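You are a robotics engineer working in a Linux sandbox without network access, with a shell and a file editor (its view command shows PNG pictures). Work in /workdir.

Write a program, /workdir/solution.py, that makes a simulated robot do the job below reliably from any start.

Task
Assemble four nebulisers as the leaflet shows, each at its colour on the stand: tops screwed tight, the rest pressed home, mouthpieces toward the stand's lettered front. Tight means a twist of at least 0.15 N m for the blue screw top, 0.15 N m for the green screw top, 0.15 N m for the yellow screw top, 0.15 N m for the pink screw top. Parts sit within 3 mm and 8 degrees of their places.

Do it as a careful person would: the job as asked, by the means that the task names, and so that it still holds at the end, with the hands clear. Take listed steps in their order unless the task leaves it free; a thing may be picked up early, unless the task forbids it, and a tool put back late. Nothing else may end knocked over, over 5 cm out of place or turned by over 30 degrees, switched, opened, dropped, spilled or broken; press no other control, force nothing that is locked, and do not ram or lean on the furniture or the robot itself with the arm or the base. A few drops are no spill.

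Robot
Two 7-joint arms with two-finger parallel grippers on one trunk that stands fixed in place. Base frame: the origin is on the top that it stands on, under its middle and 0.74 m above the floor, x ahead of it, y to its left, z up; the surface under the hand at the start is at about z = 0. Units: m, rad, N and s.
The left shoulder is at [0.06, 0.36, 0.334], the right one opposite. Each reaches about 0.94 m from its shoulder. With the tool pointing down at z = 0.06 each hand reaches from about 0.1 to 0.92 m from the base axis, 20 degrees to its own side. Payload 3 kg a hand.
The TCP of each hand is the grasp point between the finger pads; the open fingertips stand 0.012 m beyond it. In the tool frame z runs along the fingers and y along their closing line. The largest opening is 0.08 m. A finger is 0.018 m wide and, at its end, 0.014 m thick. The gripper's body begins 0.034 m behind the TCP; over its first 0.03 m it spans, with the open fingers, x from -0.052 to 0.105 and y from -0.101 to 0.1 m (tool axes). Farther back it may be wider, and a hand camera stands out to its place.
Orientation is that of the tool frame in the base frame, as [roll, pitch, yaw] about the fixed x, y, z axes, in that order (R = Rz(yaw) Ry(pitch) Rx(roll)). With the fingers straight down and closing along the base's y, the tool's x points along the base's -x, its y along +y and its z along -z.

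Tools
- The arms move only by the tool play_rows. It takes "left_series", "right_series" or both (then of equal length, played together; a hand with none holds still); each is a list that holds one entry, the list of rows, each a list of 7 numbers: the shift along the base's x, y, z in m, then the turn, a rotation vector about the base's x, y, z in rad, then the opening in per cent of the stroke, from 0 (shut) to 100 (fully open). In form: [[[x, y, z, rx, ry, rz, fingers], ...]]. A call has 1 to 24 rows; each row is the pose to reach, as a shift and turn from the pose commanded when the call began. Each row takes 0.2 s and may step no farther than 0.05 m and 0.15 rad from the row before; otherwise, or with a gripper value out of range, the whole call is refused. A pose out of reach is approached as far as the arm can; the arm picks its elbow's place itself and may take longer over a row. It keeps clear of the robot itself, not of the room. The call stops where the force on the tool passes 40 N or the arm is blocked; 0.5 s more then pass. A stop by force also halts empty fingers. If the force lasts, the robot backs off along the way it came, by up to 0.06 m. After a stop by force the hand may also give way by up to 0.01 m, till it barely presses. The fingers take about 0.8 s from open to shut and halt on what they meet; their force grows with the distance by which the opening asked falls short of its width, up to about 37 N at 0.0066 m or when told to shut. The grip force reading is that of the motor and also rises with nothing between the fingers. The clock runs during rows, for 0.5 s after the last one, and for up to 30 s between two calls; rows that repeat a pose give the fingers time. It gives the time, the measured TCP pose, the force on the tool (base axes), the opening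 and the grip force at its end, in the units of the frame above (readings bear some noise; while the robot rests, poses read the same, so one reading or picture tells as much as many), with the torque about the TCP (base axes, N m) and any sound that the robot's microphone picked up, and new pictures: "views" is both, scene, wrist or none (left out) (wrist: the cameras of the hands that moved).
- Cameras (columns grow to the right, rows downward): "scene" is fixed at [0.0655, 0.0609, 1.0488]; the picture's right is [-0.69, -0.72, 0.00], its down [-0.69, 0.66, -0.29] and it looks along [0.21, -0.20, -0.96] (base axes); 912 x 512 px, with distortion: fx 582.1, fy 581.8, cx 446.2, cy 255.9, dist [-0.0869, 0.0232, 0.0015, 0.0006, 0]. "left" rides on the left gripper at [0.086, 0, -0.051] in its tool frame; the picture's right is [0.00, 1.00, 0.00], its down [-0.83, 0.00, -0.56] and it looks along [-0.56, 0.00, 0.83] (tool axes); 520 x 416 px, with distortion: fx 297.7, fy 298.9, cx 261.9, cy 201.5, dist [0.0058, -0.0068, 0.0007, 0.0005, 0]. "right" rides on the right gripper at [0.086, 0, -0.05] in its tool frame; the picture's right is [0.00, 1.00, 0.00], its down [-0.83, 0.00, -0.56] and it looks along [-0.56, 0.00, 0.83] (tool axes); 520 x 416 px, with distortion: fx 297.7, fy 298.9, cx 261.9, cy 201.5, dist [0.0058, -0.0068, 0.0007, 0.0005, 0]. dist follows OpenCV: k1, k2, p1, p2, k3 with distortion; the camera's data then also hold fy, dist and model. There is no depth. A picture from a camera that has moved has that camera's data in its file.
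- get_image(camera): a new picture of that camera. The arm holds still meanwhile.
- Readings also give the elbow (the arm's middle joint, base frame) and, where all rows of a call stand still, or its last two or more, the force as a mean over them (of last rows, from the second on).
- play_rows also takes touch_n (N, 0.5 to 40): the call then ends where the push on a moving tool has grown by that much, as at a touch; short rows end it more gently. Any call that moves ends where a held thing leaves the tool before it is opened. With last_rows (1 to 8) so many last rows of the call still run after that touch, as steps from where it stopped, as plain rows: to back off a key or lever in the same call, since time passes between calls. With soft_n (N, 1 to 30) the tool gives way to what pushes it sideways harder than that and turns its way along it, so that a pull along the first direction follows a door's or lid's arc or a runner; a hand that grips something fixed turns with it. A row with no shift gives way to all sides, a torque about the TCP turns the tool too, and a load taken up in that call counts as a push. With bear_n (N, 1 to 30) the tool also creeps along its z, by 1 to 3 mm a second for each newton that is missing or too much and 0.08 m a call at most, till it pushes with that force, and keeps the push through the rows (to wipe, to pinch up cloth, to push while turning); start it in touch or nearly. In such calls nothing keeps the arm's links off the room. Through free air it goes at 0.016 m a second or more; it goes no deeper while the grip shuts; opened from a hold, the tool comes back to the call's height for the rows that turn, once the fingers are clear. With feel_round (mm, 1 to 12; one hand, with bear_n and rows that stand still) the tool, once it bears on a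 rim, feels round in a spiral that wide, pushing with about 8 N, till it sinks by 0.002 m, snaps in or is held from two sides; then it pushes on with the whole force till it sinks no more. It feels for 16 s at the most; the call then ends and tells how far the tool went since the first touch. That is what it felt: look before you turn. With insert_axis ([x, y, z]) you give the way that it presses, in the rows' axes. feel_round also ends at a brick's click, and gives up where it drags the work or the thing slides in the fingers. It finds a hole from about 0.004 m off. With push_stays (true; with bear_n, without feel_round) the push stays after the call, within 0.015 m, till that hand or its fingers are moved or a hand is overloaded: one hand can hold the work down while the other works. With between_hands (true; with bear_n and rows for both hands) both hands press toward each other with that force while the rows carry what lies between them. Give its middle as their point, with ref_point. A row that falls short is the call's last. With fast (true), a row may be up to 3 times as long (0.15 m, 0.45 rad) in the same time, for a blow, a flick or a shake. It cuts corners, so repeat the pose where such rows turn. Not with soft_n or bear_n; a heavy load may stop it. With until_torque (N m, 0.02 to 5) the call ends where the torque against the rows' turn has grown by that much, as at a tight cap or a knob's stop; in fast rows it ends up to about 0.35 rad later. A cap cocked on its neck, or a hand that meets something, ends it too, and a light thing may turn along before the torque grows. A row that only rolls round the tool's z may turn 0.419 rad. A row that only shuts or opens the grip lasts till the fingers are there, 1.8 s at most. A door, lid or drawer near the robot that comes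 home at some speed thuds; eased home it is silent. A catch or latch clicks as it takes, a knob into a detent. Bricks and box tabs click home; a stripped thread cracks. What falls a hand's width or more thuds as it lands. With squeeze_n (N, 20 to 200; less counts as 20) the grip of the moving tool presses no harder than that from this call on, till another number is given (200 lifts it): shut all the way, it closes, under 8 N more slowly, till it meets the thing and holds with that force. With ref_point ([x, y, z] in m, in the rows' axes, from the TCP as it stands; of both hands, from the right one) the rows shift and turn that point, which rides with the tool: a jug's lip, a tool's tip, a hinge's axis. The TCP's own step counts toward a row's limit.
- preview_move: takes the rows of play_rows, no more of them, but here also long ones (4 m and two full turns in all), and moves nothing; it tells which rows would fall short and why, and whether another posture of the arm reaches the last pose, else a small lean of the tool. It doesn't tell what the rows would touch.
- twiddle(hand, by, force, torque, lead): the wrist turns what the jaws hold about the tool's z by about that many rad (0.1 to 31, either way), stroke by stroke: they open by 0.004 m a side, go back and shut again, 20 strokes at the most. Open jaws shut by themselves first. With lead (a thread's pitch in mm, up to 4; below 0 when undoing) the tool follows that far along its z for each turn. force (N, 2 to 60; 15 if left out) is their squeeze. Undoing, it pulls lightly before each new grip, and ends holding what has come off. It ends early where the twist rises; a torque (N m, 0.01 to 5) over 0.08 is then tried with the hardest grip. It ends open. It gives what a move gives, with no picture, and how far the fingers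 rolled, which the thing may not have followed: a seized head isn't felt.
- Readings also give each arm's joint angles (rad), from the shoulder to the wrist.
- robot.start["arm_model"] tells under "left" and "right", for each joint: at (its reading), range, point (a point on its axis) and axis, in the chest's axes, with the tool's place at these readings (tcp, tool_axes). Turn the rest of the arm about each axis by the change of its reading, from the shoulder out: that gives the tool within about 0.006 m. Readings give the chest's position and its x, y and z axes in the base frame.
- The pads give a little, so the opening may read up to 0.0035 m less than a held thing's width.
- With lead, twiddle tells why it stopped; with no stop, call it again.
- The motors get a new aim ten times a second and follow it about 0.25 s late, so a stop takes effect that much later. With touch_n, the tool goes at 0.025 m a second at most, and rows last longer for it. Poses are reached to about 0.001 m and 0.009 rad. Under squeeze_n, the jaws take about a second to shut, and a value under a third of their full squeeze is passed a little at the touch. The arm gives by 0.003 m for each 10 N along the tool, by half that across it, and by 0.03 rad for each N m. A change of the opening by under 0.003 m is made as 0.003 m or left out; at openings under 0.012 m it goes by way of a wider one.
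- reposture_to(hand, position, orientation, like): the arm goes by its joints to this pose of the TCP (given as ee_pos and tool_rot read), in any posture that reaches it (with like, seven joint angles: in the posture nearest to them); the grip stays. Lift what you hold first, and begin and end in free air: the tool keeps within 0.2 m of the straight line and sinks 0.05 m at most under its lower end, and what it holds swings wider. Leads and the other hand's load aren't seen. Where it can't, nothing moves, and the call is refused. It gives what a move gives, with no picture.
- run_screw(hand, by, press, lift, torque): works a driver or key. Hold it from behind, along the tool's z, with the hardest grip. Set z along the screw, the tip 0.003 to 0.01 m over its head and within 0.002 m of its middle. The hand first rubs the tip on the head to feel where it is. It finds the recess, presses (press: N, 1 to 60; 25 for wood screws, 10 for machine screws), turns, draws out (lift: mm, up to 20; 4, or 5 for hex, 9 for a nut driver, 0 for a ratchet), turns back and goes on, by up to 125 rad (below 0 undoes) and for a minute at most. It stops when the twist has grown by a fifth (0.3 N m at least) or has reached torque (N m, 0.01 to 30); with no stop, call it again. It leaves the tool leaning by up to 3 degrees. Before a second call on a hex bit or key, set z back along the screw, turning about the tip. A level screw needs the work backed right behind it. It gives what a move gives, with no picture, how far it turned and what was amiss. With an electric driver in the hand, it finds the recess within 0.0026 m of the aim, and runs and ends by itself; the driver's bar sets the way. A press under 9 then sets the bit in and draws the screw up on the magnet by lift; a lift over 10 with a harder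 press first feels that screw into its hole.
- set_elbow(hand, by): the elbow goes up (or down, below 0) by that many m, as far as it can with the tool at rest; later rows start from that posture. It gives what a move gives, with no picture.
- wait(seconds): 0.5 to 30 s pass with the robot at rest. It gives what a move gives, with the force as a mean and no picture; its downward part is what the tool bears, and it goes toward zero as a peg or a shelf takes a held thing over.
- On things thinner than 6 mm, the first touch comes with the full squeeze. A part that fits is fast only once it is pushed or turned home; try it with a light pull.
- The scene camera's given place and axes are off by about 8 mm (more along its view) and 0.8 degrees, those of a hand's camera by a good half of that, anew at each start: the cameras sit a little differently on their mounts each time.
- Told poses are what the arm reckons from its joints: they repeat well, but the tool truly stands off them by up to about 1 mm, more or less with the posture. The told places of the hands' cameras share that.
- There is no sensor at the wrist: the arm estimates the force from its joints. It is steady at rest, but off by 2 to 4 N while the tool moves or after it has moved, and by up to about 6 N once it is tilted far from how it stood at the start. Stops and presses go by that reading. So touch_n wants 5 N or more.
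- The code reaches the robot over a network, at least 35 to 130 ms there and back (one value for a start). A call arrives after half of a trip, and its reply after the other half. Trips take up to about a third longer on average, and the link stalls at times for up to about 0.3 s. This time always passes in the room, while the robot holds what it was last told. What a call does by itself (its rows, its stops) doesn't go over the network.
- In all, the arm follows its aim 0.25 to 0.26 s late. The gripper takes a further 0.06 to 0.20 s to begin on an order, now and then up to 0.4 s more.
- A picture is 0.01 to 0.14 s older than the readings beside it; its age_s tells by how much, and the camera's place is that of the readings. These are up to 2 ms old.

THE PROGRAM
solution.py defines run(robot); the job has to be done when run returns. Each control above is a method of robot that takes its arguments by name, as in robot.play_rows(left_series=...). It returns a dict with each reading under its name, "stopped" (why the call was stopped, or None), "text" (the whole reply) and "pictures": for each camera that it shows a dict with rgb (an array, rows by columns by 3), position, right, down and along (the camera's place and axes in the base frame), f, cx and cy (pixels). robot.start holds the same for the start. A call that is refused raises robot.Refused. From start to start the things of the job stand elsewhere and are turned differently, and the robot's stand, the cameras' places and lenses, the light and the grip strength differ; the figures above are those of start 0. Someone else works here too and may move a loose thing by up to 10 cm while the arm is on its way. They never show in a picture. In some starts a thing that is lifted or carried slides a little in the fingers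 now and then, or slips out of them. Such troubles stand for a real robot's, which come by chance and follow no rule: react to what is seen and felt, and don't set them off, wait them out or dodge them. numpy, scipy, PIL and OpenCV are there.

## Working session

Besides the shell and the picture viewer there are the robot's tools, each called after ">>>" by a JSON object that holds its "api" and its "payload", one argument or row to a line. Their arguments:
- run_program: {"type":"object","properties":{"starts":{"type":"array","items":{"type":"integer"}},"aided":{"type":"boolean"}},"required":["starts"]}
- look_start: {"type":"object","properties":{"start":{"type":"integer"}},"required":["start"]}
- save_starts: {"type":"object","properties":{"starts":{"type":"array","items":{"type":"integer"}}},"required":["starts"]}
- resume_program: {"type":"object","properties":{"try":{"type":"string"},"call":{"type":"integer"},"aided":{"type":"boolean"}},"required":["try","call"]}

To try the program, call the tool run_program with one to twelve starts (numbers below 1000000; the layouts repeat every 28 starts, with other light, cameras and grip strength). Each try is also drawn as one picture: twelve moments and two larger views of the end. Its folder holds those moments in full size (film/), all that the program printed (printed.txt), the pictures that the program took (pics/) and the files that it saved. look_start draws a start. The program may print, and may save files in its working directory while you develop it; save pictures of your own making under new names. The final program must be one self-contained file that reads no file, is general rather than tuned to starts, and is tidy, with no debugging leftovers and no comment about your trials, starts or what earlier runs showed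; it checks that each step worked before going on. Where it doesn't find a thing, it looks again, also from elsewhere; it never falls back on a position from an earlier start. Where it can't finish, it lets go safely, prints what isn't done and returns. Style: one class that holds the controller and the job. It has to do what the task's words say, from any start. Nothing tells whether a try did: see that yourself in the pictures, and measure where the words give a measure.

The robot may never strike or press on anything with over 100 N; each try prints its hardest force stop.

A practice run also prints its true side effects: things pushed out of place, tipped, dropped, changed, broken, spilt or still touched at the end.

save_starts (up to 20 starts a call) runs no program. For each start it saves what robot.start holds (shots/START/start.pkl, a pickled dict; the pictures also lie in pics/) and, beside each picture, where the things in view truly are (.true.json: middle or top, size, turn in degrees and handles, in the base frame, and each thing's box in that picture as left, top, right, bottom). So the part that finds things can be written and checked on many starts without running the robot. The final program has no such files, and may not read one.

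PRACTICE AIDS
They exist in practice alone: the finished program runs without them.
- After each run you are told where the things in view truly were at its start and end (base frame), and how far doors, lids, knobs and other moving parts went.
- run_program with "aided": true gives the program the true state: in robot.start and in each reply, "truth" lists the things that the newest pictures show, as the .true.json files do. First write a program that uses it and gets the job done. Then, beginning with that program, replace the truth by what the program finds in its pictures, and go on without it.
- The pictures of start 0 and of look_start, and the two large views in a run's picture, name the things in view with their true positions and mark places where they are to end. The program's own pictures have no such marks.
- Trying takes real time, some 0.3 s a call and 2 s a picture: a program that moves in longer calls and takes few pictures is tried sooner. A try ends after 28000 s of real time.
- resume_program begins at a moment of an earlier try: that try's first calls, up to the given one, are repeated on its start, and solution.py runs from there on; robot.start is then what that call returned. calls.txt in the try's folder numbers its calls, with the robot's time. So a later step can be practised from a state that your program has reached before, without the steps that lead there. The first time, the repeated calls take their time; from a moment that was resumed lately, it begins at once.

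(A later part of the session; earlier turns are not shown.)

```bash
cd /workdir; cat src/20_motion.py src/30_fit.py
```

```text
    # ---- Kinematics ----

    @staticmethod
    def frames(hand, q):
        """Places and axes of an arm's links, for one posture or many."""
        q = np.asarray(q) * JOINT_SIGN[hand]
        shoulder = turn("z", q[..., 0]) @ turn("y", q[..., 1])
        upper = shoulder @ turn("z", q[..., 2])
        fore = upper @ turn("y", q[..., 3]) @ turn("z", q[..., 4])
        last = fore @ turn("y", q[..., 5])
        elbow = SHOULDER[hand] + upper @ UPPER_ARM
        wrist = elbow + upper @ turn("y", q[..., 3]) @ FOREARM
        return Record(shoulder=shoulder, upper=upper, fore=fore, elbow=elbow, wrist=wrist,
                      p=wrist + last @ WRIST_TO_TCP, R=last @ turn("z", q[..., 6]))

    def solutions(self, hand, p, R):
        """The postures that reach a pose, sampled along the last joint's range."""
        low, high = self.limits[hand]
        q7 = np.linspace(low[6], high[6], 96) * JOINT_SIGN[hand][6]
        last = R @ turn("z", -q7)
        reach = p - last @ WRIST_TO_TCP - SHOULDER[hand]
        a, b = length(UPPER_ARM), length(FOREARM)
        bend = (length(reach) ** 2 - a * a - b * b) / (2 * a * b)
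        q4 = (np.arccos(np.clip(bend, -1, 1)) + np.arctan2(UPPER_ARM[0], UPPER_ARM[2])
              - np.arctan2(FOREARM[0], FOREARM[2]))
        in_fore = turn("y", -q4) @ UPPER_ARM + FOREARM
        in_last = np.einsum("nij,ni->nj", last, reach)
        flex = in_fore[:, 2] / np.hypot(in_last[:, 0], in_last[:, 2])
        found = []
        for sign6 in (1, -1):
            q6 = sign6 * np.arccos(np.clip(flex, -1, 1)) - np.arctan2(in_last[:, 0], in_last[:, 2])
            q6 = (q6 + 1.8) % (2 * np.pi) - 1.8
            seen = np.einsum("nij,nj->ni", turn("y", q6), in_last)
            q5 = np.angle((in_fore[:, 0] + 1j * in_fore[:, 1]) * (seen[:, 0] - 1j * seen[:, 1]))
            upper = last @ turn("y", -q6) @ turn("z", -q5) @ turn("y", -q4)
            for sign2 in (1, -1):
                q1 = np.arctan2(sign2 * upper[:, 1, 2], sign2 * upper[:, 0, 2])
                q2 = sign2 * np.arccos(np.clip(upper[:, 2, 2], -1, 1))
                q3 = np.arctan2(sign2 * upper[:, 2, 1], -sign2 * upper[:, 2, 0])
                q = np.stack([q1, q2, q3, q4, q5, q6, q7], 1) * JOINT_SIGN[hand]
                found.append(q[(abs(bend) < 1) & (abs(flex) < 1)])
        found = np.vstack(found)
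        return found[((found > low + 0.02) & (found < high - 0.02)).all(1)]

    # ---- Clearances ----

    def links(self, hand, q):
        """Balls round an arm: those at its root, along its middle and at its end."""
        f = self.frames(hand, q)
        root = SHOULDER[hand] + 0 * f.p
        y2, y3, y5 = f.shoulder[..., 1], f.upper[..., 1], -SIDE[hand] * f.fore[..., 1]
        z3, z5, y7, z7 = f.upper[..., 2], f.fore[..., 2], f.R[..., 1], f.R[..., 2]
        groups = (
            [(root - drop * UP, r) for drop, r in
             ((0.31, 0.075), (0.25, 0.068), (0.19, 0.06), (0.13, 0.06), (0.07, 0.06))]
            + [(root + s * y2, 0.057) for s in (-0.06, 0, 0.06)]
            + [(root + s * z3, 0.058) for s in (0.08, 0.15, 0.22)],
            [(f.elbow + s * y3, 0.06) for s in (-0.055, 0.055)]
            + [(f.wrist - s * z5, 0.058) for s in (0.3, 0.22)],
            [(f.wrist - 0.14 * z5 + 0.07 * y5, 0.028), (f.wrist - 0.07 * z5 + 0.08 * y5, 0.028)]
            + [(f.wrist + s * y5, 0.05) for s in (0, 0.07)]
            + [(f.p - s * z7, 0.047) for s in (0.245, 0.19, 0.135)])
        gripper = ([(f.p - 0.065 * z7 + s * y7, 0.034) for s in (-0.075, -0.025, 0.025, 0.075)]
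                   + [(f.p + f.R @ [0.088, 0, -0.062], 0.022), (f.p + f.R @ [-0.035, 0, -0.065], 0.025),
                      (f.p - 0.005 * z7, 0.02)])
        return [np.stack([np.concatenate([c, np.full(c.shape[:-1] + (1,), r)], -1) for c, r in group], -2)
                for group in (*groups, gripper)]

    def own_gap(self, hand, q):
        """How much farther an arm is than it has to be from itself, the mast and the resting arm."""
        root, middle, end, gripper = self.links(hand, q)
        far = np.concatenate([end, gripper], -2)
        apart = length(far[..., :, None, :3] - root[..., None, :, :3]) - far[..., 3:] - root[..., None, :, 3]
        moving, other = np.concatenate([middle, far], -2), np.vstack(self.links(OTHER[hand], self.rest[OTHER[hand]]))
        return np.minimum.reduce([apart.min(axis=(-2, -1)) - 0.025, ball_gaps(moving, MAST) - 0.007,
                                  ball_gaps(moving, other) - 0.035])

    def arm_gap(self, hand, q, room):
        """Gap between an arm's links and the table, the wall and what stands about."""
        moving = np.concatenate(self.links(hand, q)[1:3], -2)
        bounds = np.minimum(moving[..., 2], WALL_X - moving[..., 0]) - moving[..., 3]
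        return np.minimum(bounds.min(-1), ball_gaps(moving, room[room[:, 2] > 0.05][::2]) - 0.005)

    @staticmethod
    def hand_boxes(opening):
        finger = FINGER_BOXES + [0, opening / 2, 0]
        boxes = np.vstack([HAND_BOXES, finger, finger * [1, -1, 1]])
        return boxes.mean(1), abs(boxes[:, 1] - boxes[:, 0]) / 2

    def hand_gap(self, p, R, opening, room, load=None):
        """Gap between the gripper at one pose, with its load (balls), and the room."""
        middle, half = self.hand_boxes(opening)
        near = room[length(room[:, :3] - (p - 0.05 * R[:, 2])) < 0.15]
        lowest = p[2] + middle @ R[2] - half @ abs(R[2])
        gap = min(0.04, lowest.min(), lowest[:len(HAND_BOXES)].min() - TRAY_FLOOR,
                  WALL_X - (p[0] + middle @ R[0] + half @ abs(R[0])).max())
        if len(near):
            near = np.column_stack([(near[:, :3] - p) @ R, near[:, 3]])
            out = abs(near[:, None, :3] - middle) - half
            apart = length(np.maximum(out, 0)) + np.minimum(out.max(-1), 0) - near[:, 3:]
            gap = min(gap, apart.min(), 1 if load is None else ball_gaps(load, near))
        if load is not None:
            gap = min(gap, (p[2] + load[:, :3] @ R[2]).min())
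        return gap

    # ---- Planning ----

    def postures(self, hand, p, R, room):
        """The clear postures for a pose, and how awkward each one is."""
        q = self.solutions(hand, p, R)
        if not len(q):
            return q, np.zeros(0)
        low, high = self.limits[hand]
        own, arm = self.own_gap(hand, q), self.arm_gap(hand, q, room)
        slack = np.minimum(q - low, high - q) / [0.4, 0.4, 0.4, 0.12, 0.4, 0.3, 0.3]
        cost = (3 * (np.maximum(0, 1 - slack) ** 2).sum(1) + 6 * np.maximum(0, 1 - own / 0.03) ** 2
                + 4 * np.maximum(0, 1 - arm / 0.03) ** 2 + 0.12 * (q[:, [0, 2, 4]] ** 2).sum(1)
                + 3 * np.maximum(0, 1 - q[:, 3] / 2.0) + 3 * (0.66 - self.frames(hand, q).elbow[:, 2]))
        clear = (own > 0.002) & (arm > 0.005)
        return q[clear], cost[clear]

    def chain(self, hand, poses, room, start=None):
        """Cost and first posture of the best way through poses that needs no change of posture."""
        later, total = None, None
        for p, R in reversed(poses):
            q, cost = self.postures(hand, p, R, room)
            cost = cost / len(poses)
            if later is not None and len(q):
                step = q[:, None] - later
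                swing = length(step[..., :6])
                step_cost = np.where((swing < 1.1) & (abs(step[..., 6]) < 2.6), 2 * swing ** 2, np.inf)
                cost = cost + (step_cost + total).min(1)
            if not np.isfinite(cost).any():
                return np.inf, None
            later, total = q, cost
        if start is None:
            total = total + 0.15 * length(later - self.joints(hand))
        else:
            total = total + 0.3 * (np.square(later - start) @ [0.3, 1, 0.3, 1, 1, 1, 0.2])
        return total.min(), later[np.argmin(total)]

    def leg_gaps(self, hand, q, room):
        """For each posture, the gap to the robot itself and the gap to the room."""
        f = self.frames(hand, q)
        load = self.load(hand)
        gripper = [self.hand_gap(p, R, self.width(hand), room, load) for p, R in zip(f.p, f.R)]
        return self.own_gap(hand, q), np.minimum(self.arm_gap(hand, q, room), gripper)

    def leg_clear(self, hand, first, second, room):
        """Whether moving the joints evenly from one posture to another is safe."""
        q = np.linspace(first, second, 4 + int(abs(second - first).max() / 0.05))
        p = self.frames(hand, q).p
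        if (p[:, 2].min() < min(p[0, 2], p[-1, 2]) - 0.035
                or length(p - np.linspace(p[0], p[-1], len(p))).max() > 0.15):
            return False
        own, gaps = self.leg_gaps(hand, q, room)
        from_start, to_end = length(p - p[0]), length(p - p[-1])
        wanted = np.minimum(0.022, np.minimum(gaps[0] + 0.15 * from_start, gaps[-1] + 0.15 * to_end))
        return own.min() > min(0.008, own[0], own[-1]) - 0.003 and (gaps > wanted - 0.003).all()

    def route(self, hand, goal, refused):
        """Postures from the present one to the goal, joined by safe legs other than the refused ones."""
        room = self.room()
        nodes = [self.joints(hand), goal]
        if not refused and self.leg_clear(hand, *nodes, room):
            return nodes
        ends = [self.frames(hand, q) for q in nodes]
        for q, f in zip(nodes[:2], ends):
            outward = (f.p - SHOULDER[hand]) * [1, 1, 0]
            outward *= max(0, 0.34 / length(outward) - 1)
            inward = np.array([min(0, 0.42 - f.p[0]), 0, 0])
            for shift in (0.05 * UP, 0.12 * UP, 0.05 * UP + outward + inward, 0.16 * UP + outward + inward):
                near, cost = self.postures(hand, f.p + shift, f.R, room)
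                if len(near):
                    nodes.append(near[np.argmin(cost + 4 * length(near - q))])
        for height in (0.2, 0.33):
            for x, y in ((0.38, 0.36), (0.36, 0.1), (0.3, 0.58)):
                near, cost = self.postures(hand, np.array([x, y * SIDE[hand], height]), DOWN, room)
                if len(near):
                    for roll in (nodes[0][6], goal[6]):
                        nodes.append(np.append(near[np.argmin(cost)][:6], roll))
        nodes += self.trail[hand]
        queue, done = [(0.0, 0.0, [0])], set()
        while queue:
            _, cost, way = heapq.heappop(queue)
            here = nodes[way[-1]]
            if way[-1] in done or (len(way) > 1 and not self.leg_clear(hand, nodes[way[-2]], here, room)):
                continue
            if way[-1] == 1:
                return [nodes[i] for i in way]
            done.add(way[-1])
            for i, q in enumerate(nodes):
                if i not in done and not any(length(a - here) + length(b - q) < 0.3 for a, b in refused):
                    further = cost + 0.5 + length(q - here)
                    heapq.heappush(queue, (further + length(goal - q), further, way + [i]))
        return None

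    # ---- Moving ----

    def call(self, control, **arguments):
        """Use one of the robot's controls and keep its readings."""
        self.now = getattr(self.robot, control)(**arguments)
        self.sounds += str(self.now.get("heard") or "")
        if self.held and "left the tool" in (self.now["stopped"] or ""):
            raise RuntimeError("a part slipped out of the fingers")
        return self.now["stopped"]

    def pose(self, hand):
        return (np.array(self.now[hand + "_ee_pos"]),
                Rotation.from_euler("xyz", self.now[hand + "_tool_rot"]).as_matrix())

    def joints(self, hand):
        return np.array(self.now[hand + "_joint angles"])

    def width(self, hand):
        return self.now[hand + "_grip_width"]

    def rows(self, hand, shift=(0, 0, 0), twist=(0, 0, 0), stride=0.03, still=1):
        """The arguments of one call that shifts and turns a hand evenly, then stands still."""
        change = np.concatenate([shift, twist])
        count = int(np.clip(np.ceil(max(length(shift) / stride, length(twist) / 0.14)), 1, 24 - still))
        shares = np.minimum(1, np.arange(1, count + still + 1) / count)
        fingers = 100 * float(self.opening[hand]) / STROKE
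        return {hand + "_series": [[(change * share).tolist() + [fingers] for share in shares]]}

    def play(self, hand, shift=(0, 0, 0), twist=(0, 0, 0), stride=0.03, still=1, **options):
        return self.call("play_rows", views="none", **self.rows(hand, shift, twist, stride, still), **options)

    def move(self, hand, p, R=None, within=0.003, stride=0.03):
        """Go straight to a pose through free air; tell whether the hand got there."""
        R = self.pose(hand)[1] if R is None else R
        for attempt in range(5):
            here, turned = self.pose(hand)
            shift, twist = p - here, rotvec(R @ turned.T)
            if attempt == 4 or (length(shift) < within and length(twist) < 0.006 + 8 * within):
                break
            if self.play(hand, shift, twist, stride):
                raise RuntimeError("the arm was stopped on its way")
        return length(shift) < max(within, 0.002) and length(twist) < 0.04

    def fingers(self, hand, opening):
        self.opening[hand] = float(np.clip(opening, 0, STROKE))
        self.play(hand, still=0)

    def swing(self, hand, q, splits=3):
        """Move the joints evenly to a posture; a way that is refused is gone in short, straight pieces."""
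        f, before = self.frames(hand, q), self.joints(hand)
        try:
            if self.call("reposture_to", hand=hand, position=f.p.tolist(), like=q.tolist(),
                         orientation=Rotation.from_matrix(f.R).as_euler("xyz").tolist()):
                raise RuntimeError("the arm was stopped on its way")
        except self.robot.Refused:
            if abs(q - before)[:6].max() < SHORT_LEG and abs(q - before)[6] < 2 * SHORT_LEG:
                return self.move(hand, f.p, f.R)
            return (splits > 0 and self.swing(hand, (before + q) / 2, splits - 1)
                    and self.leg_clear(hand, self.joints(hand), q, self.room()) and self.swing(hand, q, splits - 1))
        self.trail[hand].append(before)
        return True

    def travel(self, hand, goal):
        """Take an arm to a posture, the other one resting; tell whether it got there."""
        other = OTHER[hand]
        if goal is not self.rest[hand] and length(self.joints(other) - self.rest[other]) > 0.3:
            if not self.travel(other, self.rest[other]):
                return False
        refused = []
        for _ in range(6):
            way = self.route(hand, goal, refused)
            if way is None:
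                break
            for before, q in zip(way, way[1:]):
                if length(self.joints(hand) - before) > 0.3 and not self.leg_clear(hand, self.joints(hand), q, self.room()):
                    break
                if not self.swing(hand, q):
                    refused.append((self.joints(hand), q))
                    break
            else:
                self.call("wait", seconds=0.5)
                return True
        return False

    # ---- Pictures ----

    def look(self, hand):
        """Take a picture with a hand's camera and split it into one signal for each colour."""
        picture = self.robot.get_image(camera=hand)["pictures"][hand]
        rgb = np.asarray(picture["rgb"], np.float32)
        dull = rgb[::4, ::4].reshape(-1, 3)
        dull = dull[(np.ptp(dull, axis=1) < 0.25 * dull.max(1)) & (dull.min(1) > 35) & (dull.max(1) < 245)]
        if len(dull) > 500:
            self.casts[hand].append(np.median(dull / dull.mean(1, keepdims=True), axis=0))
        rgb = cv2.GaussianBlur(rgb / np.median(self.casts[hand], axis=0).astype(np.float32), (0, 0), 0.7)
        red, green, blue = cv2.split(rgb)
        chroma = (red - (green + blue) / 2 + 0.866j * (green - blue)).astype(np.complex64)
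        signals, masks = {"white": rgb.mean(2)}, {}
        for colour, hue in HUES.items():
            own = chroma * np.complex64(np.exp(-1j * np.radians(hue)))
            signals[colour] = np.maximum(0, own.real - 0.9 * abs(own.imag))
            masks[colour] = (own.real > 0.14 * rgb.max(2) + 4) & (abs(own.imag) < 0.4 * own.real)
        p, R = self.pose(hand)
        left, _, right = np.linalg.svd(np.stack([picture[axis] for axis in ("right", "down", "along")], 1))
        return Record(hand=hand, p=p, R=R, opening=self.width(hand), signals=signals, masks=masks,
                      tint=chroma / (rgb.max(2) + 15), at=np.array(picture["position"]), axes=left @ right,
                      focus=np.array([picture["f"], picture.get("fy", picture["f"])]),
                      middle=np.array([picture["cx"], picture["cy"]]), dist=picture.get("dist", np.zeros(5)),
                      offset=np.zeros(3))

    def eye(self, view):
        """The calibrated place and axes of the camera that took a view."""
        lens = self.lens[view.hand]
        return view.at + view.offset + view.axes @ lens[:3], view.axes @ spin(lens[3:6])

    def project(self, view, points):
        """Pixels (column, row) of points; those behind the camera land far outside."""
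        at, axes = self.eye(view)
        lens = self.lens[view.hand]
        seen = (points - at) @ axes
        x, y = np.moveaxis(np.clip(seen[..., :2] / np.maximum(seen[..., 2:], 1e-4), -2, 2), -1, 0)
        k1, k2, p1, p2 = view.dist[:4]
        square = x * x + y * y
        gain = 1 + k1 * square + k2 * square ** 2 + 2 * (p1 * y + p2 * x)
        bent = np.stack([x * gain + p2 * square, y * gain + p1 * square], -1)
        return bent * view.focus * (1 + lens[6]) + view.middle + lens[7:9]

    def in_sight(self, view, points, pixels, border=3):
        """Which points lie in the picture and aren't behind the fingers."""
        size = view.signals["white"].shape[::-1]
        clear = ((pixels > border) & (pixels < np.subtract(size, border + 1))).all(-1)
        low = clear & (pixels[:, 1] > 0.62 * size[1])
        start = (self.eye(view)[0] - view.p) @ view.R
        ray = (points[low] - view.p) @ view.R - start
        middle, half = self.hand_boxes(view.opening + 0.0045)
        half = half + 0.002
        sides = (np.stack([middle - half, middle + half])[:, None, -6:] - start) / (ray[:, None] + 1e-12)
        enter, leave = sides.min(0).max(-1), sides.max(0).min(-1)
        clear[low] = ~((enter < leave) & (enter < 0.99)).any(-1)
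        return clear

    @staticmethod
    def sample(image, pixels):
        return ndimage.map_coordinates(image, [pixels[..., 1], pixels[..., 0]], order=1, mode="nearest")

    # ---- Fitting outlines ----

    def pieces(self, thing):
        """A thing's convex pieces with their colours; the stand has its labels and what is seated."""
        if thing.kind != "stand":
            return [(thing.colour, piece) for piece in SHAPES[thing.kind]]
        found = list(zip(COLOURS, SHAPES["stand"]))
        for kind, colour in self.seated:
            if kind != "cone":
                found += [(colour, piece + PEGS[colour] + (SEATS[kind] - SLAB_TOP) * UP) for piece in SHAPES[kind]]
        return found

    def hulls(self, view, thing):
        """For each piece of a thing that shows: its colour, and its outline in space and in the picture."""
        found = []
        for colour, piece in self.pieces(thing):
            points = piece @ thing.R.T + thing.p
            pixels = self.project(view, points)
            corners = cv2.convexHull(pixels.astype(np.float32), returnPoints=False)[:, 0]
            if len(corners) > 2 and (abs(pixels - view.middle) < view.middle).all(1).any():
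                found.append((colour, points[corners], pixels[corners]))
        return found

    @staticmethod
    def beyond(pixels, hull):
        """How far pixels lie outside a convex outline; negative inside."""
        if not ((pixels > hull.min(0) - 1) & (pixels < hull.max(0) + 1)).all(1).any():
            return np.ones(len(pixels))
        side = np.roll(hull, -1, 0) - hull
        normal = side[:, ::-1] * [1, -1] / (length(side)[:, None] + 1e-9)
        return (pixels @ normal.T - (hull * normal).sum(1)).max(1)

    def covers(self, view, thing, others):
        """Outlines of the pieces of other things that may hide a thing or merge with it."""
        at = self.eye(view)[0]
        depth = np.inf if thing.kind == "stand" else length(middle_of(thing) - at)
        return [hull for other in others if other is not thing for colour, points, hull in self.hulls(view, other)
                if colour == thing.colour or length(points.mean(0) - at) < depth]

    def outline(self, view, thing, covers=()):
        """Visible points along a thing's outline: places, pixels, outward normals and colours."""
        hulls = self.hulls(view, thing)
        found, colours = [np.zeros((0, 7))], []
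        for colour, points, pixels in hulls:
            if thing.colour not in (None, colour):
                continue
            side = np.roll(pixels, -1, 0) - pixels
            ends = np.cumsum(length(side))
            along = np.arange(1, ends[-1], max(2, ends[-1] / 120))
            k = np.searchsorted(ends, along)
            share = 1 - (ends[k] - along) / length(side[k])
            places = points[k] + share[:, None] * (points[(k + 1) % len(points)] - points[k])
            spots = self.project(view, places)
            normals = side[k, ::-1] * [1, -1] / length(side[k])[:, None]
            keep = self.in_sight(view, places, spots)
            for _, _, hull in hulls:
                if hull is not pixels:
                    keep &= self.beyond(spots + 0.4 * normals, hull) > 0
            for hull in covers:
                keep &= (self.beyond(spots, hull) > 0.5) & (self.beyond(spots + 2 * normals, hull) > 0.5)
            found.append(np.column_stack([places, spots, normals])[keep])
            colours += [colour] * keep.sum()
        found = np.vstack(found)
        return found[:, :3], found[:, 3:5], found[:, 5:], np.array(colours)

    def edges(self, view, spots, normals, colours, reach):
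        """How far out along each normal an edge of the right colour lies, and whether there is one."""
        steps = np.arange(-reach - 2, reach + 2.01, 0.5)
        lines = spots[:, None] + normals[:, None] * steps[:, None]
        values = np.zeros(lines.shape[:2])
        for colour in set(colours):
            values[colours == colour] = self.sample(view.signals[colour], lines[colours == colour])
        inner, outer = values[:, :-4], values[:, 4:]
        if "white" in set(colours):
            drop = np.maximum(inner - outer, 0.6 * (outer - inner))
        else:
            drop = (inner - outer) * np.clip(1.3 - 1.3 * outer / (inner + 1), 0.1, 1) ** (reach > 2.5)
        peaks = (drop[:, 1:-1] >= drop[:, :-2]) & (drop[:, 1:-1] > drop[:, 2:])
        steps = steps[2:-2]
        liking = np.sqrt(np.maximum(drop[:, 1:-1], 0)) * peaks / (1 + (steps[1:-1] / (reach + 1)) ** 2)
        best = liking.argmax(1) + 1
        strength = drop[np.arange(len(drop)), best]
        weight = np.maximum(0, drop - 0.6 * strength[:, None]) * (abs(steps - steps[best][:, None]) < 1.6)
        return (weight @ steps) / (weight.sum(1) + 1e-9), (liking.max(1) > 0) & (strength > 4)

    def fit(self, views, thing, play, reach=0.004, others=(), axes=np.eye(3), rounds=6, lens=False):
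        """A copy of a thing moved onto its edges in the views, with the share of them that agree.

        play is how far it may shift and turn about the axes; reach is how far off it may be.
        With lens, the camera's calibration is adjusted as well.
        """
        fitted = Record(**vars(thing))
        covers = [self.covers(view, thing, others) for view in views]
        hand = views[0].hand
        slack = np.concatenate([play, LENS_PLAY if lens else [1e-9] * 9 + [0.3], [OFFSET_PLAY if lens else 1e-9] * 3 * len(views)]) + 1e-9
        state = np.zeros(len(slack))
        if lens:
            state[6:16] = self.lens[hand]
        for share in np.clip(np.linspace(1, -0.4, rounds), 0, 1) ** 1.5:
            slopes, misses, weights, agreed = [], [], [], []
            for i, view in enumerate(views):
                places, spots, normals, colours = self.outline(view, fitted, covers[i])
                at, camera = self.eye(view)
                seen = (places - at) @ camera
                span = float(np.clip(np.round(share * reach * view.focus[0] / length(fitted.p - at)), 2, 24))
                miss, found = self.edges(view, spots, normals, colours, span)
                miss = miss - self.lens[view.hand][9] - (0 if lens else state[15])
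                flat = normals * view.focus / seen[:, 2:]
                pull = np.column_stack([flat, -(flat * seen[:, :2]).sum(1) / seen[:, 2]])
                push = pull @ camera.T
                slope = np.zeros((len(miss), len(slack)))
                slope[:, :16] = np.column_stack([
                    push @ axes, np.cross(places - fitted.p, push) @ axes, -pull, np.cross(pull, seen),
                    (normals * (spots - view.middle)).sum(1), normals, np.ones(len(miss))])
                slope[:, 16 + 3 * i:19 + 3 * i] = -push
                slopes.append(slope * slack)
                misses.append(miss)
                weights.append(found / (1 + (miss / (0.35 * span)) ** 2) ** 2)
                agreed.append(found & (abs(miss) < 1))
            slopes, misses, weights = np.vstack(slopes), np.concatenate(misses), np.concatenate(weights)
            step = slack * np.linalg.solve(slopes.T * weights @ slopes + np.eye(len(slack)),
                                           slopes.T @ (weights * misses) - state / slack)
            state += step
            fitted.p, fitted.R = fitted.p + axes @ step[:3], spin(axes @ step[3:6]) @ fitted.R
            if lens:
                self.lens[hand] = state[6:16].copy()
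                for view, offset in zip(views, state[16:].reshape(-1, 3)):
                    view.offset = offset.copy()
        fitted.seen = sum(map(len, agreed))
        fitted.score = sum(map(np.sum, agreed)) / (fitted.seen + 5)
        fitted.bias = state[15]
        return fitted
```

```bash
cd /workdir; cat src/40_find.py src/50_survey.py src/60_ways.py
```

```text
    # ---- Finding things ----

    def plan(self, views, images, height):
        """Images of the views laid on a level plane; nan where a view doesn't show a cell."""
        points = (GRID + height * UP).reshape(-1, 3)
        layers = np.full((len(views), len(points)), np.nan, np.float32)
        for layer, view, image in zip(layers, views, images):
            near = np.flatnonzero(length(points - view.at) < 0.6)
            pixels = self.project(view, points[near])
            shown = self.in_sight(view, points[near], pixels)
            column, row = np.round(pixels[shown]).astype(int).T
            layer[near[shown]] = image[row, column]
        return layers.reshape((len(views),) + GRID.shape[:2])

    def consensus(self, views, images, height):
        """The mean of the images on a level plane, played down where few views show a cell."""
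        layers = self.plan(views, images, height)
        return np.nansum(layers, 0) / (np.isfinite(layers).sum(0) + 0.5)

    def hidden(self, view, things):
        """An image that is nan where the things show, and zero elsewhere."""
        image = np.zeros(view.signals["white"].shape, np.uint8)
        for thing in things:
            for _, _, hull in self.hulls(view, thing):
                cv2.fillConvexPoly(image, np.round(hull).astype(np.int32), 1)
        return np.where(cv2.dilate(image, np.ones((7, 7))), np.nan, 0)

    @staticmethod
    def peaks(score, least, most, apart):
        """The places of the highest peaks on the grid."""
        cells = np.argwhere((score == ndimage.maximum_filter(score, 3)) & (score > least))
        spots = []
        for i, j in sorted(cells, key=lambda cell: -score[tuple(cell)]):
            if len(spots) < most and all(length(GRID[i, j] - spot) > apart for spot in spots):
                spots.append(GRID[i, j])
        return spots

    def labels(self, view):
        """Colours and places of the patches in a view that have about a label's size."""
        at, axes = self.eye(view)
        found = []
        for colour, mask in view.masks.items():
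            _, _, stats, middles = cv2.connectedComponentsWithStats(mask.astype(np.uint8))
            for area, pixel in zip(stats[1:, 4], middles[1:]):
                ray = axes @ np.append((pixel - view.middle) / view.focus, 1)
                depth = (SLAB_TOP - at[2]) / ray[2]
                if depth > 0 and 0.00015 < area * depth ** 2 / view.focus.prod() / -ray[2] < 0.0008:
                    found.append((colour, at + depth * ray))
        return found

    def find_stand(self, views):
        """The stand as pairs of its labels suggest it and all its edges confirm it, or None."""
        guesses = []
        for view in views:
            for (one, here), (other, there) in combinations(self.labels(view), 2):
                apart = (PEGS[other] - PEGS[one])[0]
                if one != other and abs(length(there - here) - abs(apart)) < 0.012:
                    along = (there - here) / apart
                    R = turn("z", np.arctan2(along[1], along[0]))
                    p = (here + there - R @ (label(one) + label(other)).mean(0)) / 2
                    guess = Record(kind="stand", colour=None, p=p, R=R)
                    guesses.append(self.fit([view], guess, [0.01, 0.01, 0.01, 0, 0, 0.1], 0.006))
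        best = max(guesses, key=lambda guess: guess.score ** 3 * guess.seen, default=None)
        return moved(best, np.append(best.p[:2], SLAB_TOP), best.R) if best and best.score > 0.55 else None

    def find_leaflet(self, views):
        """Find the leaflet's lower edge by its cream paper."""
        cream = [(view.tint * np.exp(-0.66j)).real > 0.035 for view in views]
        layers = self.plan(views, cream, 0)
        paper = np.nansum(layers, 0) > 0.75 * np.isfinite(layers).sum(0)
        paper = ndimage.binary_opening(ndimage.binary_closing(paper, iterations=2), np.ones((3, 15)))
        regions, count = ndimage.label(paper)
        edges = []
        for region in range(1, count + 1):
            cells = regions == region
            front = GRID[cells.argmax(0), np.arange(cells.shape[1])][cells.any(0)]
            if len(front) * CELL > 0.25:
                edges.append(front)
        for front in sorted(edges, key=len)[-1:]:
            slope, x = theilslopes(front[:, 0], front[:, 1])[:2]
            y = front[abs(front[:, 0] - x - slope * front[:, 1]) < 0.01, 1]
            if len(y) * CELL > 0.25 and abs(slope) < 0.3:
                self.leaflet = self.easel(*[np.array([x + slope * end - 0.003, end, 0])
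                                            for end in (y.min() - 0.02, y.max() + 0.02)])

    def open_cells(self):
        """The cells of the grid that neither the robot nor the leaflet takes up."""
        free = length(GRID) > 0.07
        for shoulder in SHOULDER.values():
            free &= length(GRID[..., :2] - shoulder[:2]) > 0.09
        low, high = self.leaflet[:, :2].min(0), self.leaflet[:, :2].max(0)
        return free & ~((GRID[..., :2] > low + 0.01) & (GRID[..., :2] < high)).all(-1)

    def find_clutter(self, views):
        """Find the trays' rims, coloured things that are no parts, and level places."""
        free = self.open_cells()
        known = [self.hidden(view, self.things()) for view in views]
        slopes = [abs(self.slope(view)) / (view.signals["white"] + 40) for view in views]
        rough = self.consensus(views, [np.minimum(1, slope / 0.5) + gone for slope, gone in zip(slopes, known)], 0.01)
        rims = np.zeros(rough.shape, np.uint8)
        lines = cv2.HoughLinesP(((rough > 0.5) & free).astype(np.uint8), 1, np.pi / 360, 30, None, 40, 6)
        for line in [] if lines is None else lines[:, 0].tolist():
            cv2.line(rims, line[:2], line[2:], 1)
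        found = [balls(GRID[rims > 0] + 0.011 * UP, 0.001)[::2]]
        tinted = [(abs(view.tint) > 0.22) + gone for view, gone in zip(views, known)]
        heap = free
        for height in (0.01, 0.03, 0.05):
            heap = ndimage.binary_opening(heap & (self.consensus(views, tinted, height) > 0.6), np.ones((7, 7)))
            found.append(balls(GRID[::4, ::4][heap[::4, ::4]] + height * UP, 0.012))
        self.clutter = np.vstack(found)
        plain = [(slope < 0.2) & (abs(view.tint) < 0.09) for view, slope in zip(views, slopes)]
        plain = ndimage.binary_closing(self.consensus(views, plain, 0.002) > 0.62) & (rims == 0) & free
        self.level = ndimage.distance_transform_edt(plain) * CELL > 0.028

    @staticmethod
    def slope(view):
        return cv2.Sobel(view.signals["white"], -1, 1, 0) + 1j * cv2.Sobel(view.signals["white"], -1, 0, 1)

    def rings(self, view, radius, height):
        """How much each pixel of a view from above looks like the middle of a colourless ring."""
        slope = self.slope(view)
        grain = slope ** 2 / (abs(slope) ** 2 + 400) * (abs(view.tint) < 0.15)
        radius *= view.focus[0] / (view.at[2] - height)
        steps = np.arange(-int(radius) - 2, int(radius) + 3)
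        spokes = steps + 1j * steps[:, None]
        ring = np.exp(-(abs(spokes) - radius) ** 2)
        ring = ring / ring.sum() * np.exp(2j * np.angle(spokes))
        return cv2.dilate(cv2.filter2D(grain.real, -1, ring.real) + cv2.filter2D(grain.imag, -1, ring.imag), None)

    def candidates(self, views, colour, fallen):
        """The places where parts of a colour may stand, or lie if fallen."""
        known = [self.hidden(view, self.things()) for view in views]
        free = self.open_cells()
        if colour != "white":
            images = [ndimage.binary_fill_holes(view.masks[colour]) + gone for view, gone in zip(views, known)]
            score = ndimage.gaussian_filter(self.consensus(views, images, 0.016), 2)
            return self.peaks(score * free, 0.4, 8, 0.025)
        if fallen:
            images = [np.minimum(0.25, cv2.morphologyEx(np.log(view.signals["white"] + 20), cv2.MORPH_TOPHAT,
                                                        np.ones((21, 21)))) * (abs(view.tint) < 0.15) + gone
                      for view, gone in zip(views, known)]
            score = ndimage.grey_opening(self.consensus(views, images, 0.009), 3)
            return self.peaks(ndimage.gaussian_filter(score, 1.5) * free, 0.03, 16, 0.025)
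        score = sum(self.consensus(views, [self.rings(view, radius, height) + gone
                                           for view, gone in zip(views, known)], height)
                    for radius, height in ((0.0063, 0.038), (0.0107, 0.004)))
        return self.peaks(score * free, 0.5, 10, 0.015)

    def ground(self, spot):
        """The spot on the stand's slab, or else between the table's top and a tray's floor."""
        x, y, _ = (spot - self.stand.p) @ self.stand.R
        return np.append(spot[:2], SLAB_TOP if abs(x) < 0.155 and abs(y) < 0.04 else 0.75 * TRAY_FLOOR)

    def guesses(self, views, kind, colour, spot, fallen):
        """The best fit of a part at a spot, upright or in its other ways of resting."""
        spot = self.ground(spot)
        views = [view for view in views if self.in_sight(view, spot[None], self.project(view, spot[None]), 8)[0]]
        views = sorted(views, key=lambda view: length(view.at - spot))[:5]
        if len(views) < 2:
            return []
        fits = []
        for tilt, roll in np.radians(RESTS[kind]) if fallen else [(0, 0)]:
            turning = kind == "mouthpiece" or np.sin(tilt) > 0.1
            for yaw in YAWS[::2] if turning else YAWS[::6]:
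                start = spot + (not turning) * turn("z", yaw) @ [0.005, 0, 0]
                guess = resting(kind, colour, start, turn("z", yaw) @ turn("y", tilt) @ turn("z", roll))
                fits.append(self.fit(views[:3], guess, [0.01, 0.01, 0.001, 0, 0, 0.5 * turning], 0.008, rounds=4))
        play = [0.005, 0.005, 0.003, 0.2 * fallen, 0.2 * fallen, 0.2 * (fallen or kind == "mouthpiece")]
        for keep, reach, others in ((3, 0.006, ()), (1, 0.003, self.things())):
            fits = [self.fit(views, guess, play, reach, others)
                    for guess in sorted(fits, key=lambda guess: -guess.score)[:keep]]
        best = fits[0]
        sunk = spot[2] - skin_of(best)[:, 2].min()
        best.p = best.p + sunk * UP
        return [best] if abs(sunk) < 0.008 else []

    def missing(self):
        """Kinds and colours of the parts that are neither seated, held nor found."""
        wanted = [(kind, "white" if kind == "cone" else colour) for kind, colour in STEPS
                  if (kind, colour) not in self.seated]
        for thing in self.things():
            if (thing.kind, thing.colour) in wanted:
                wanted.remove((thing.kind, thing.colour))
        return wanted

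    def find_parts(self, views):
        """Find the loose parts anew: those that stand, then those that have fallen over."""
        self.parts = []
        for colours in (COLOURS, ["white"]):
            for fallen, least in ((False, 0.6), (True, 0.5)):
                fits = []
                for colour in colours:
                    kinds = sorted({kind for kind, own in self.missing() if own == colour})
                    for spot in self.candidates(views, colour, fallen) if kinds else []:
                        for kind in kinds:
                            fits += self.guesses(views, kind, colour, spot, fallen)
                            fits += self.guesses(views, kind, colour, spot, False) if fallen else []
                for fit in sorted(fits, key=lambda fit: -fit.score):
                    if (fit.score > least and (fit.kind, fit.colour) in self.missing()
                            and all(length(middle_of(fit) - middle_of(part)) > 0.02 for part in self.parts)):
                        self.parts.append(fit)

    # ---- Looking round ----

    @staticmethod
    def aim(target, distance, yaw, pitch=0.0):
        """The pose in which a hand's camera faces a target; a pitch of zero looks straight down."""
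        R = tool(yaw, CAMERA_LEAN - pitch)
        return target - R @ (distance * turn("y", -CAMERA_LEAN)[:, 2] + CAMERA_AT), R

    def visit(self, hand, poses):
        """A list of the view from the handiest of the poses, or an empty one."""
        room = self.room()
        ways = [self.chain(hand, [pose], room) for pose in poses if self.hand_gap(*pose, STROKE, room) > 0.015]
        for _, q in sorted(ways, key=lambda way: way[0])[:3]:
            if q is not None and self.travel(hand, q):
                return [self.look(hand)]
        return []

    def hands(self):
        """Both hands, the one that isn't resting first."""
        return sorted(SIDE, key=lambda hand: -length(self.joints(hand) - self.rest[hand]))

    def survey(self, shift, height):
        """Views of the whole table from above."""
        views = []
        for hand in self.hands():
            if self.load(hand) is None:
                self.fingers(hand, STROKE)
                for x, y in ((0.3, 0.02), (0.42, 0.22), (0.42, 0.48), (0.22, 0.48), (0.22, 0.22)):
                    target = np.array([x + shift[0], (y + shift[1]) * SIDE[hand] - 0.05, 0])
                    views += self.visit(hand, [self.aim(target, height, yaw) for yaw in YAWS[::2]])
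        return views

    def calibrate(self, hand, views):
        """Calibrate a hand's camera on the stand's labels, seen from all round."""
        views = [view for view in views if view.hand == hand]
        heading = rotvec(self.stand.R)[2]
        for yaw in heading + YAWS[::6]:
            views += self.visit(hand, [(self.stand.p + 0.11 * UP, tool(yaw + by)) for by in (0.3, -0.3, 0)])
        for yaw in heading + YAWS[6::12]:
            views += self.visit(hand, [self.aim(self.stand.p, 0.22, yaw + by) for by in (0, -0.5, 0.5)])
        for reach in (0.014, 0.002):
            stand = self.fit(views, self.stand, [0.01, 0.01, 0.0003, 0, 0, 0.05], reach, rounds=8, lens=True)
            self.stand = moved(stand, np.append(stand.p[:2], SLAB_TOP), stand.R)
        if self.stand.score < 0.85:
            self.lens[hand] = np.zeros(10)
            for view in views:
                view.offset = np.zeros(3)
            raise RuntimeError("the stand's labels don't agree between the views")

    def take_stock(self):
        """Find the stand and the parts, looking again from elsewhere for what is missing."""
        views = []
        for shift, height in (((0, 0), 0.36), ((-0.07, 0.12), 0.32), ((0.05, -0.1), 0.3)):
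            views += self.survey(shift, height)
            stand = self.find_stand(views)
            if stand is None:
                continue
            self.stand = stand
            self.find_leaflet(views)
            for hand in self.hands():
                if not self.lens[hand].any():
                    self.calibrate(hand, views)
            self.stand = self.fit(views, self.stand, [0.01, 0.01, 0.0003, 0, 0, 0.05], 0.006)
            self.find_parts(views)
            self.find_clutter(views)
            self.stale = False
            if not self.missing():
                return
        if self.stale:
            raise RuntimeError("the stand is not to be seen")

    # ---- Choosing how to take and put a part ----

    def handiest(self, hand, options, room, start=None):
        """Of the options (a pose each, with its opening, rise and cost), the cheapest that is clear."""
        clear = []
        for option in options:
            gap = self.hand_gap(option.p, option.R, option.opening, room)
            if gap > 0.0007:
                option.cost += 4 * max(0, 1 - gap / 0.006) ** 2
                option.cost += sum(3 for own, p, R in self.shunned if own == hand and length(p - option.p) < 0.1
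                                   and np.trace(R.T @ option.R) > 2.8)
                clear.append(option)
        best = None
        for option in sorted(clear, key=lambda option: option.cost)[:60]:
            if best and best.cost < option.cost + 0.8:
                break
            poses = [(option.p + share * option.rise * UP, option.R) for share in (1, 0.5, 0)]
            if self.hand_gap(*poses[0], option.opening, room) > 0.004:
                cost, option.q = self.chain(hand, poses, room, start)
                option.cost += cost
                if option.cost < (best.cost if best else np.inf):
                    best = option
        return best

    @staticmethod
    def takes(part, lean, askew):
        """Groups of poses in which a hand that leans so can take a part; one grip to a group."""
        axis = part.R[:, 2]
        if tilt_of(part) < 0.3:
            height, width = GRIPS[part.kind]
            if part.kind != "mouthpiece":
                return [[Record(p=part.p + height * axis, R=part.R @ tool(yaw, lean), width=width) for yaw in YAWS]]
            # Askew, the pads keep behind the spout so that they meet the round base.
            return [[Record(p=part.p + part.R @ [0, 0.012 * abs(by), height - 0.009 * abs(by)], width=width,
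                            R=part.R @ tool(yaw + by, lean))] for yaw in YAWS[6::12] for by in {askew, -askew}]
        groups = []
        heading = np.arctan2(axis[1], axis[0])
        fingertip = 0.012 * np.cos(lean) + 0.009 * abs(np.sin(lean))
        for height, width in FALLEN_GRIPS[part.kind]:
            for yaws in [[heading], [heading + np.pi]] if axis[2] > -0.95 else [YAWS]:
                for depth in (0.009, 0.006, 0.0035):
                    p = part.p + height * axis + (fingertip - depth) * UP
                    if p[2] - fingertip > skin_of(part)[:, 2].min() + 0.0015:
                        groups.append([Record(p=p, R=tool(yaw, lean), width=width) for yaw in yaws])
        return groups

    def way(self, part, leans, goals, askew=0.0):
        """The handiest way to take a part and to put it at one of the goals, or None.

        goals gives, for the part as it is held, the poses at which it may be put.
        """
        room, others = self.room(), self.room(without=part)
        best = None
        for lean in leans:
            awkward = 8 * (abs(lean) - abs(leans[0])) * (leans[0] == 0)
            if best and best.cost < awkward + 3:
                break
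            for hand in SIDE:
                for group in self.takes(part, lean, askew):
                    for take in group:
                        take.opening, take.rise, take.cost = take.width + 0.012, 0.07, awkward
                    take = self.handiest(hand, group, room)
                    if take and (not best or take.cost + 1 < best.cost):
                        held = moved(part, (part.p - take.p) @ take.R, take.R.T @ part.R)
                        held.hand, held.width, held.lean = hand, take.width, lean
                        put = self.put(held, goals, others, take.q)
                        if put and (not best or take.cost + put.cost < best.cost):
                            best = Record(held=held, take=take, put=put, cost=take.cost + put.cost)
        return best

    @staticmethod
    def holding(held, goal):
        """The hand's pose that brings the held part to a goal."""
        R = goal.R @ held.R.T
        return goal.p - R @ held.p, R

    def put(self, held, goals, room, start):
        options = []
        for goal, rise, cost in goals(held):
            p, R = self.holding(held, goal)
            options.append(Record(p=p, R=R, opening=held.width + 0.008, rise=rise, cost=cost, goal=goal))
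        return self.handiest(held.hand, options, room, start)

    def seat_goals(self, kind, colour, held):
        """The poses of a part that rests on its place, with the rise that clears all the stacks."""
        place = self.place_of(kind, colour)
        tallest = max([MOUTHS[kind]] + [skin_of(self.place_of(*step))[:, 2].max() for step in self.seated])
        p = place.p + (THREAD if kind == "top" else 0.001) * UP
        return [(moved(place, p, place.R @ turn("z", yaw)), tallest + 0.018 - p[2], 0)
                for yaw in ([0] if kind == "mouthpiece" else YAWS)]

    def spots(self):
        """Level places within easy reach with room round them, the roomiest first."""
        room = self.room()
        room = room[room[:, 2] < 0.1]
        spots = GRID[::10, ::10][self.level[::10, ::10]]
        spots = spots[(abs(spots[:, 0] - 0.34) < 0.16) & (abs(spots[:, 1] - self.stand.p[1]) < 0.5)]
        rating = []
        for spot in spots:
            apart = length(room[:, :2] - spot[:2]) - room[:, 3]
            reach = min(length(spot[:2] - shoulder[:2]) for shoulder in SHOULDER.values())
            rating.append(min(0.11, apart[room[:, 2] > 0.02].min()) + 0.3 * min(0.06, apart.min())
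                          + min(0, reach - 0.32) if apart.min() > 0.025 else -1)
        chosen = []
        for i in np.argsort(rating)[::-1]:
            if rating[i] > 0.03 and len(chosen) < 8 and all(length(spots[i] - spot) > 0.05 for spot in chosen):
                chosen.append(spots[i])
        return chosen

    @staticmethod
    def table_goals(places, tilts, held):
        """The poses of a held part set down at the places (spot and heading), tipped to one of the tilts."""
        axis = tool(0, held.lean) @ held.R[:, 2]
        tipped = np.arctan2(axis[0], axis[2])
        goals = []
        for tilt, cost in tilts:
            for side in (1, -1):
                lean = held.lean + np.angle(np.exp(1j * (side * tilt - tipped)))
                if abs(lean) < 1.2 and (side * tipped >= 0 or abs(tipped) > 2.6):
                    goals += [(resting(held.kind, held.colour, spot, tool(heading + np.pi * (side < 0), lean) @ held.R),
                               0.06, cost + i / 40) for i, (spot, heading) in enumerate(places)]
        return goals

    def way_round(self, part):
        """A way to make a part easier to take: stand it up, lay it down or shift it."""
        tilt, room = tilt_of(part), self.room(without=part)
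        places = [(spot, heading) for spot in self.spots() for heading in YAWS[::2]]
        gentle = (0, 0.25, -0.25, 0.45, -0.45, 0.6, -0.6, 0.75, 0.9, 1.05)
        steep = (0.93, 0.85, 0.75, -0.5, -0.4)
        if tilt < 0.3:
            goals = partial(self.table_goals, places, [(0, 0)])
            ways = (self.way(part, gentle, goals, askew) for askew in (0, 0.25, 0.45))
            return next(filter(None, ways), None)
        if tilt < 2.6:
            way = self.way(part, steep, partial(self.table_goals, places, [(0, 0), (0.08, 1), (0.15, 3), (0.22, 7)]))
            if way:
                return way
        # A part is laid down only where a hand can lean far enough to stand it up.
        places = [(spot, heading) for spot, heading in places if any(
            self.handiest(hand, [Record(p=spot + 0.025 * UP, R=tool(heading, 0.85), opening=0.06, rise=0.07, cost=0)], room)
            for hand in SIDE)]
        if tilt < 2.6:
            return self.way(part, gentle, partial(self.table_goals, places, [(tilt, 0)]))
        lying = np.radians(RESTS[part.kind][0][0])
        return self.way(part, steep, partial(self.table_goals, places, [(lying + by, 9 * by) for by in (0, 0.2, 0.4)]))
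```

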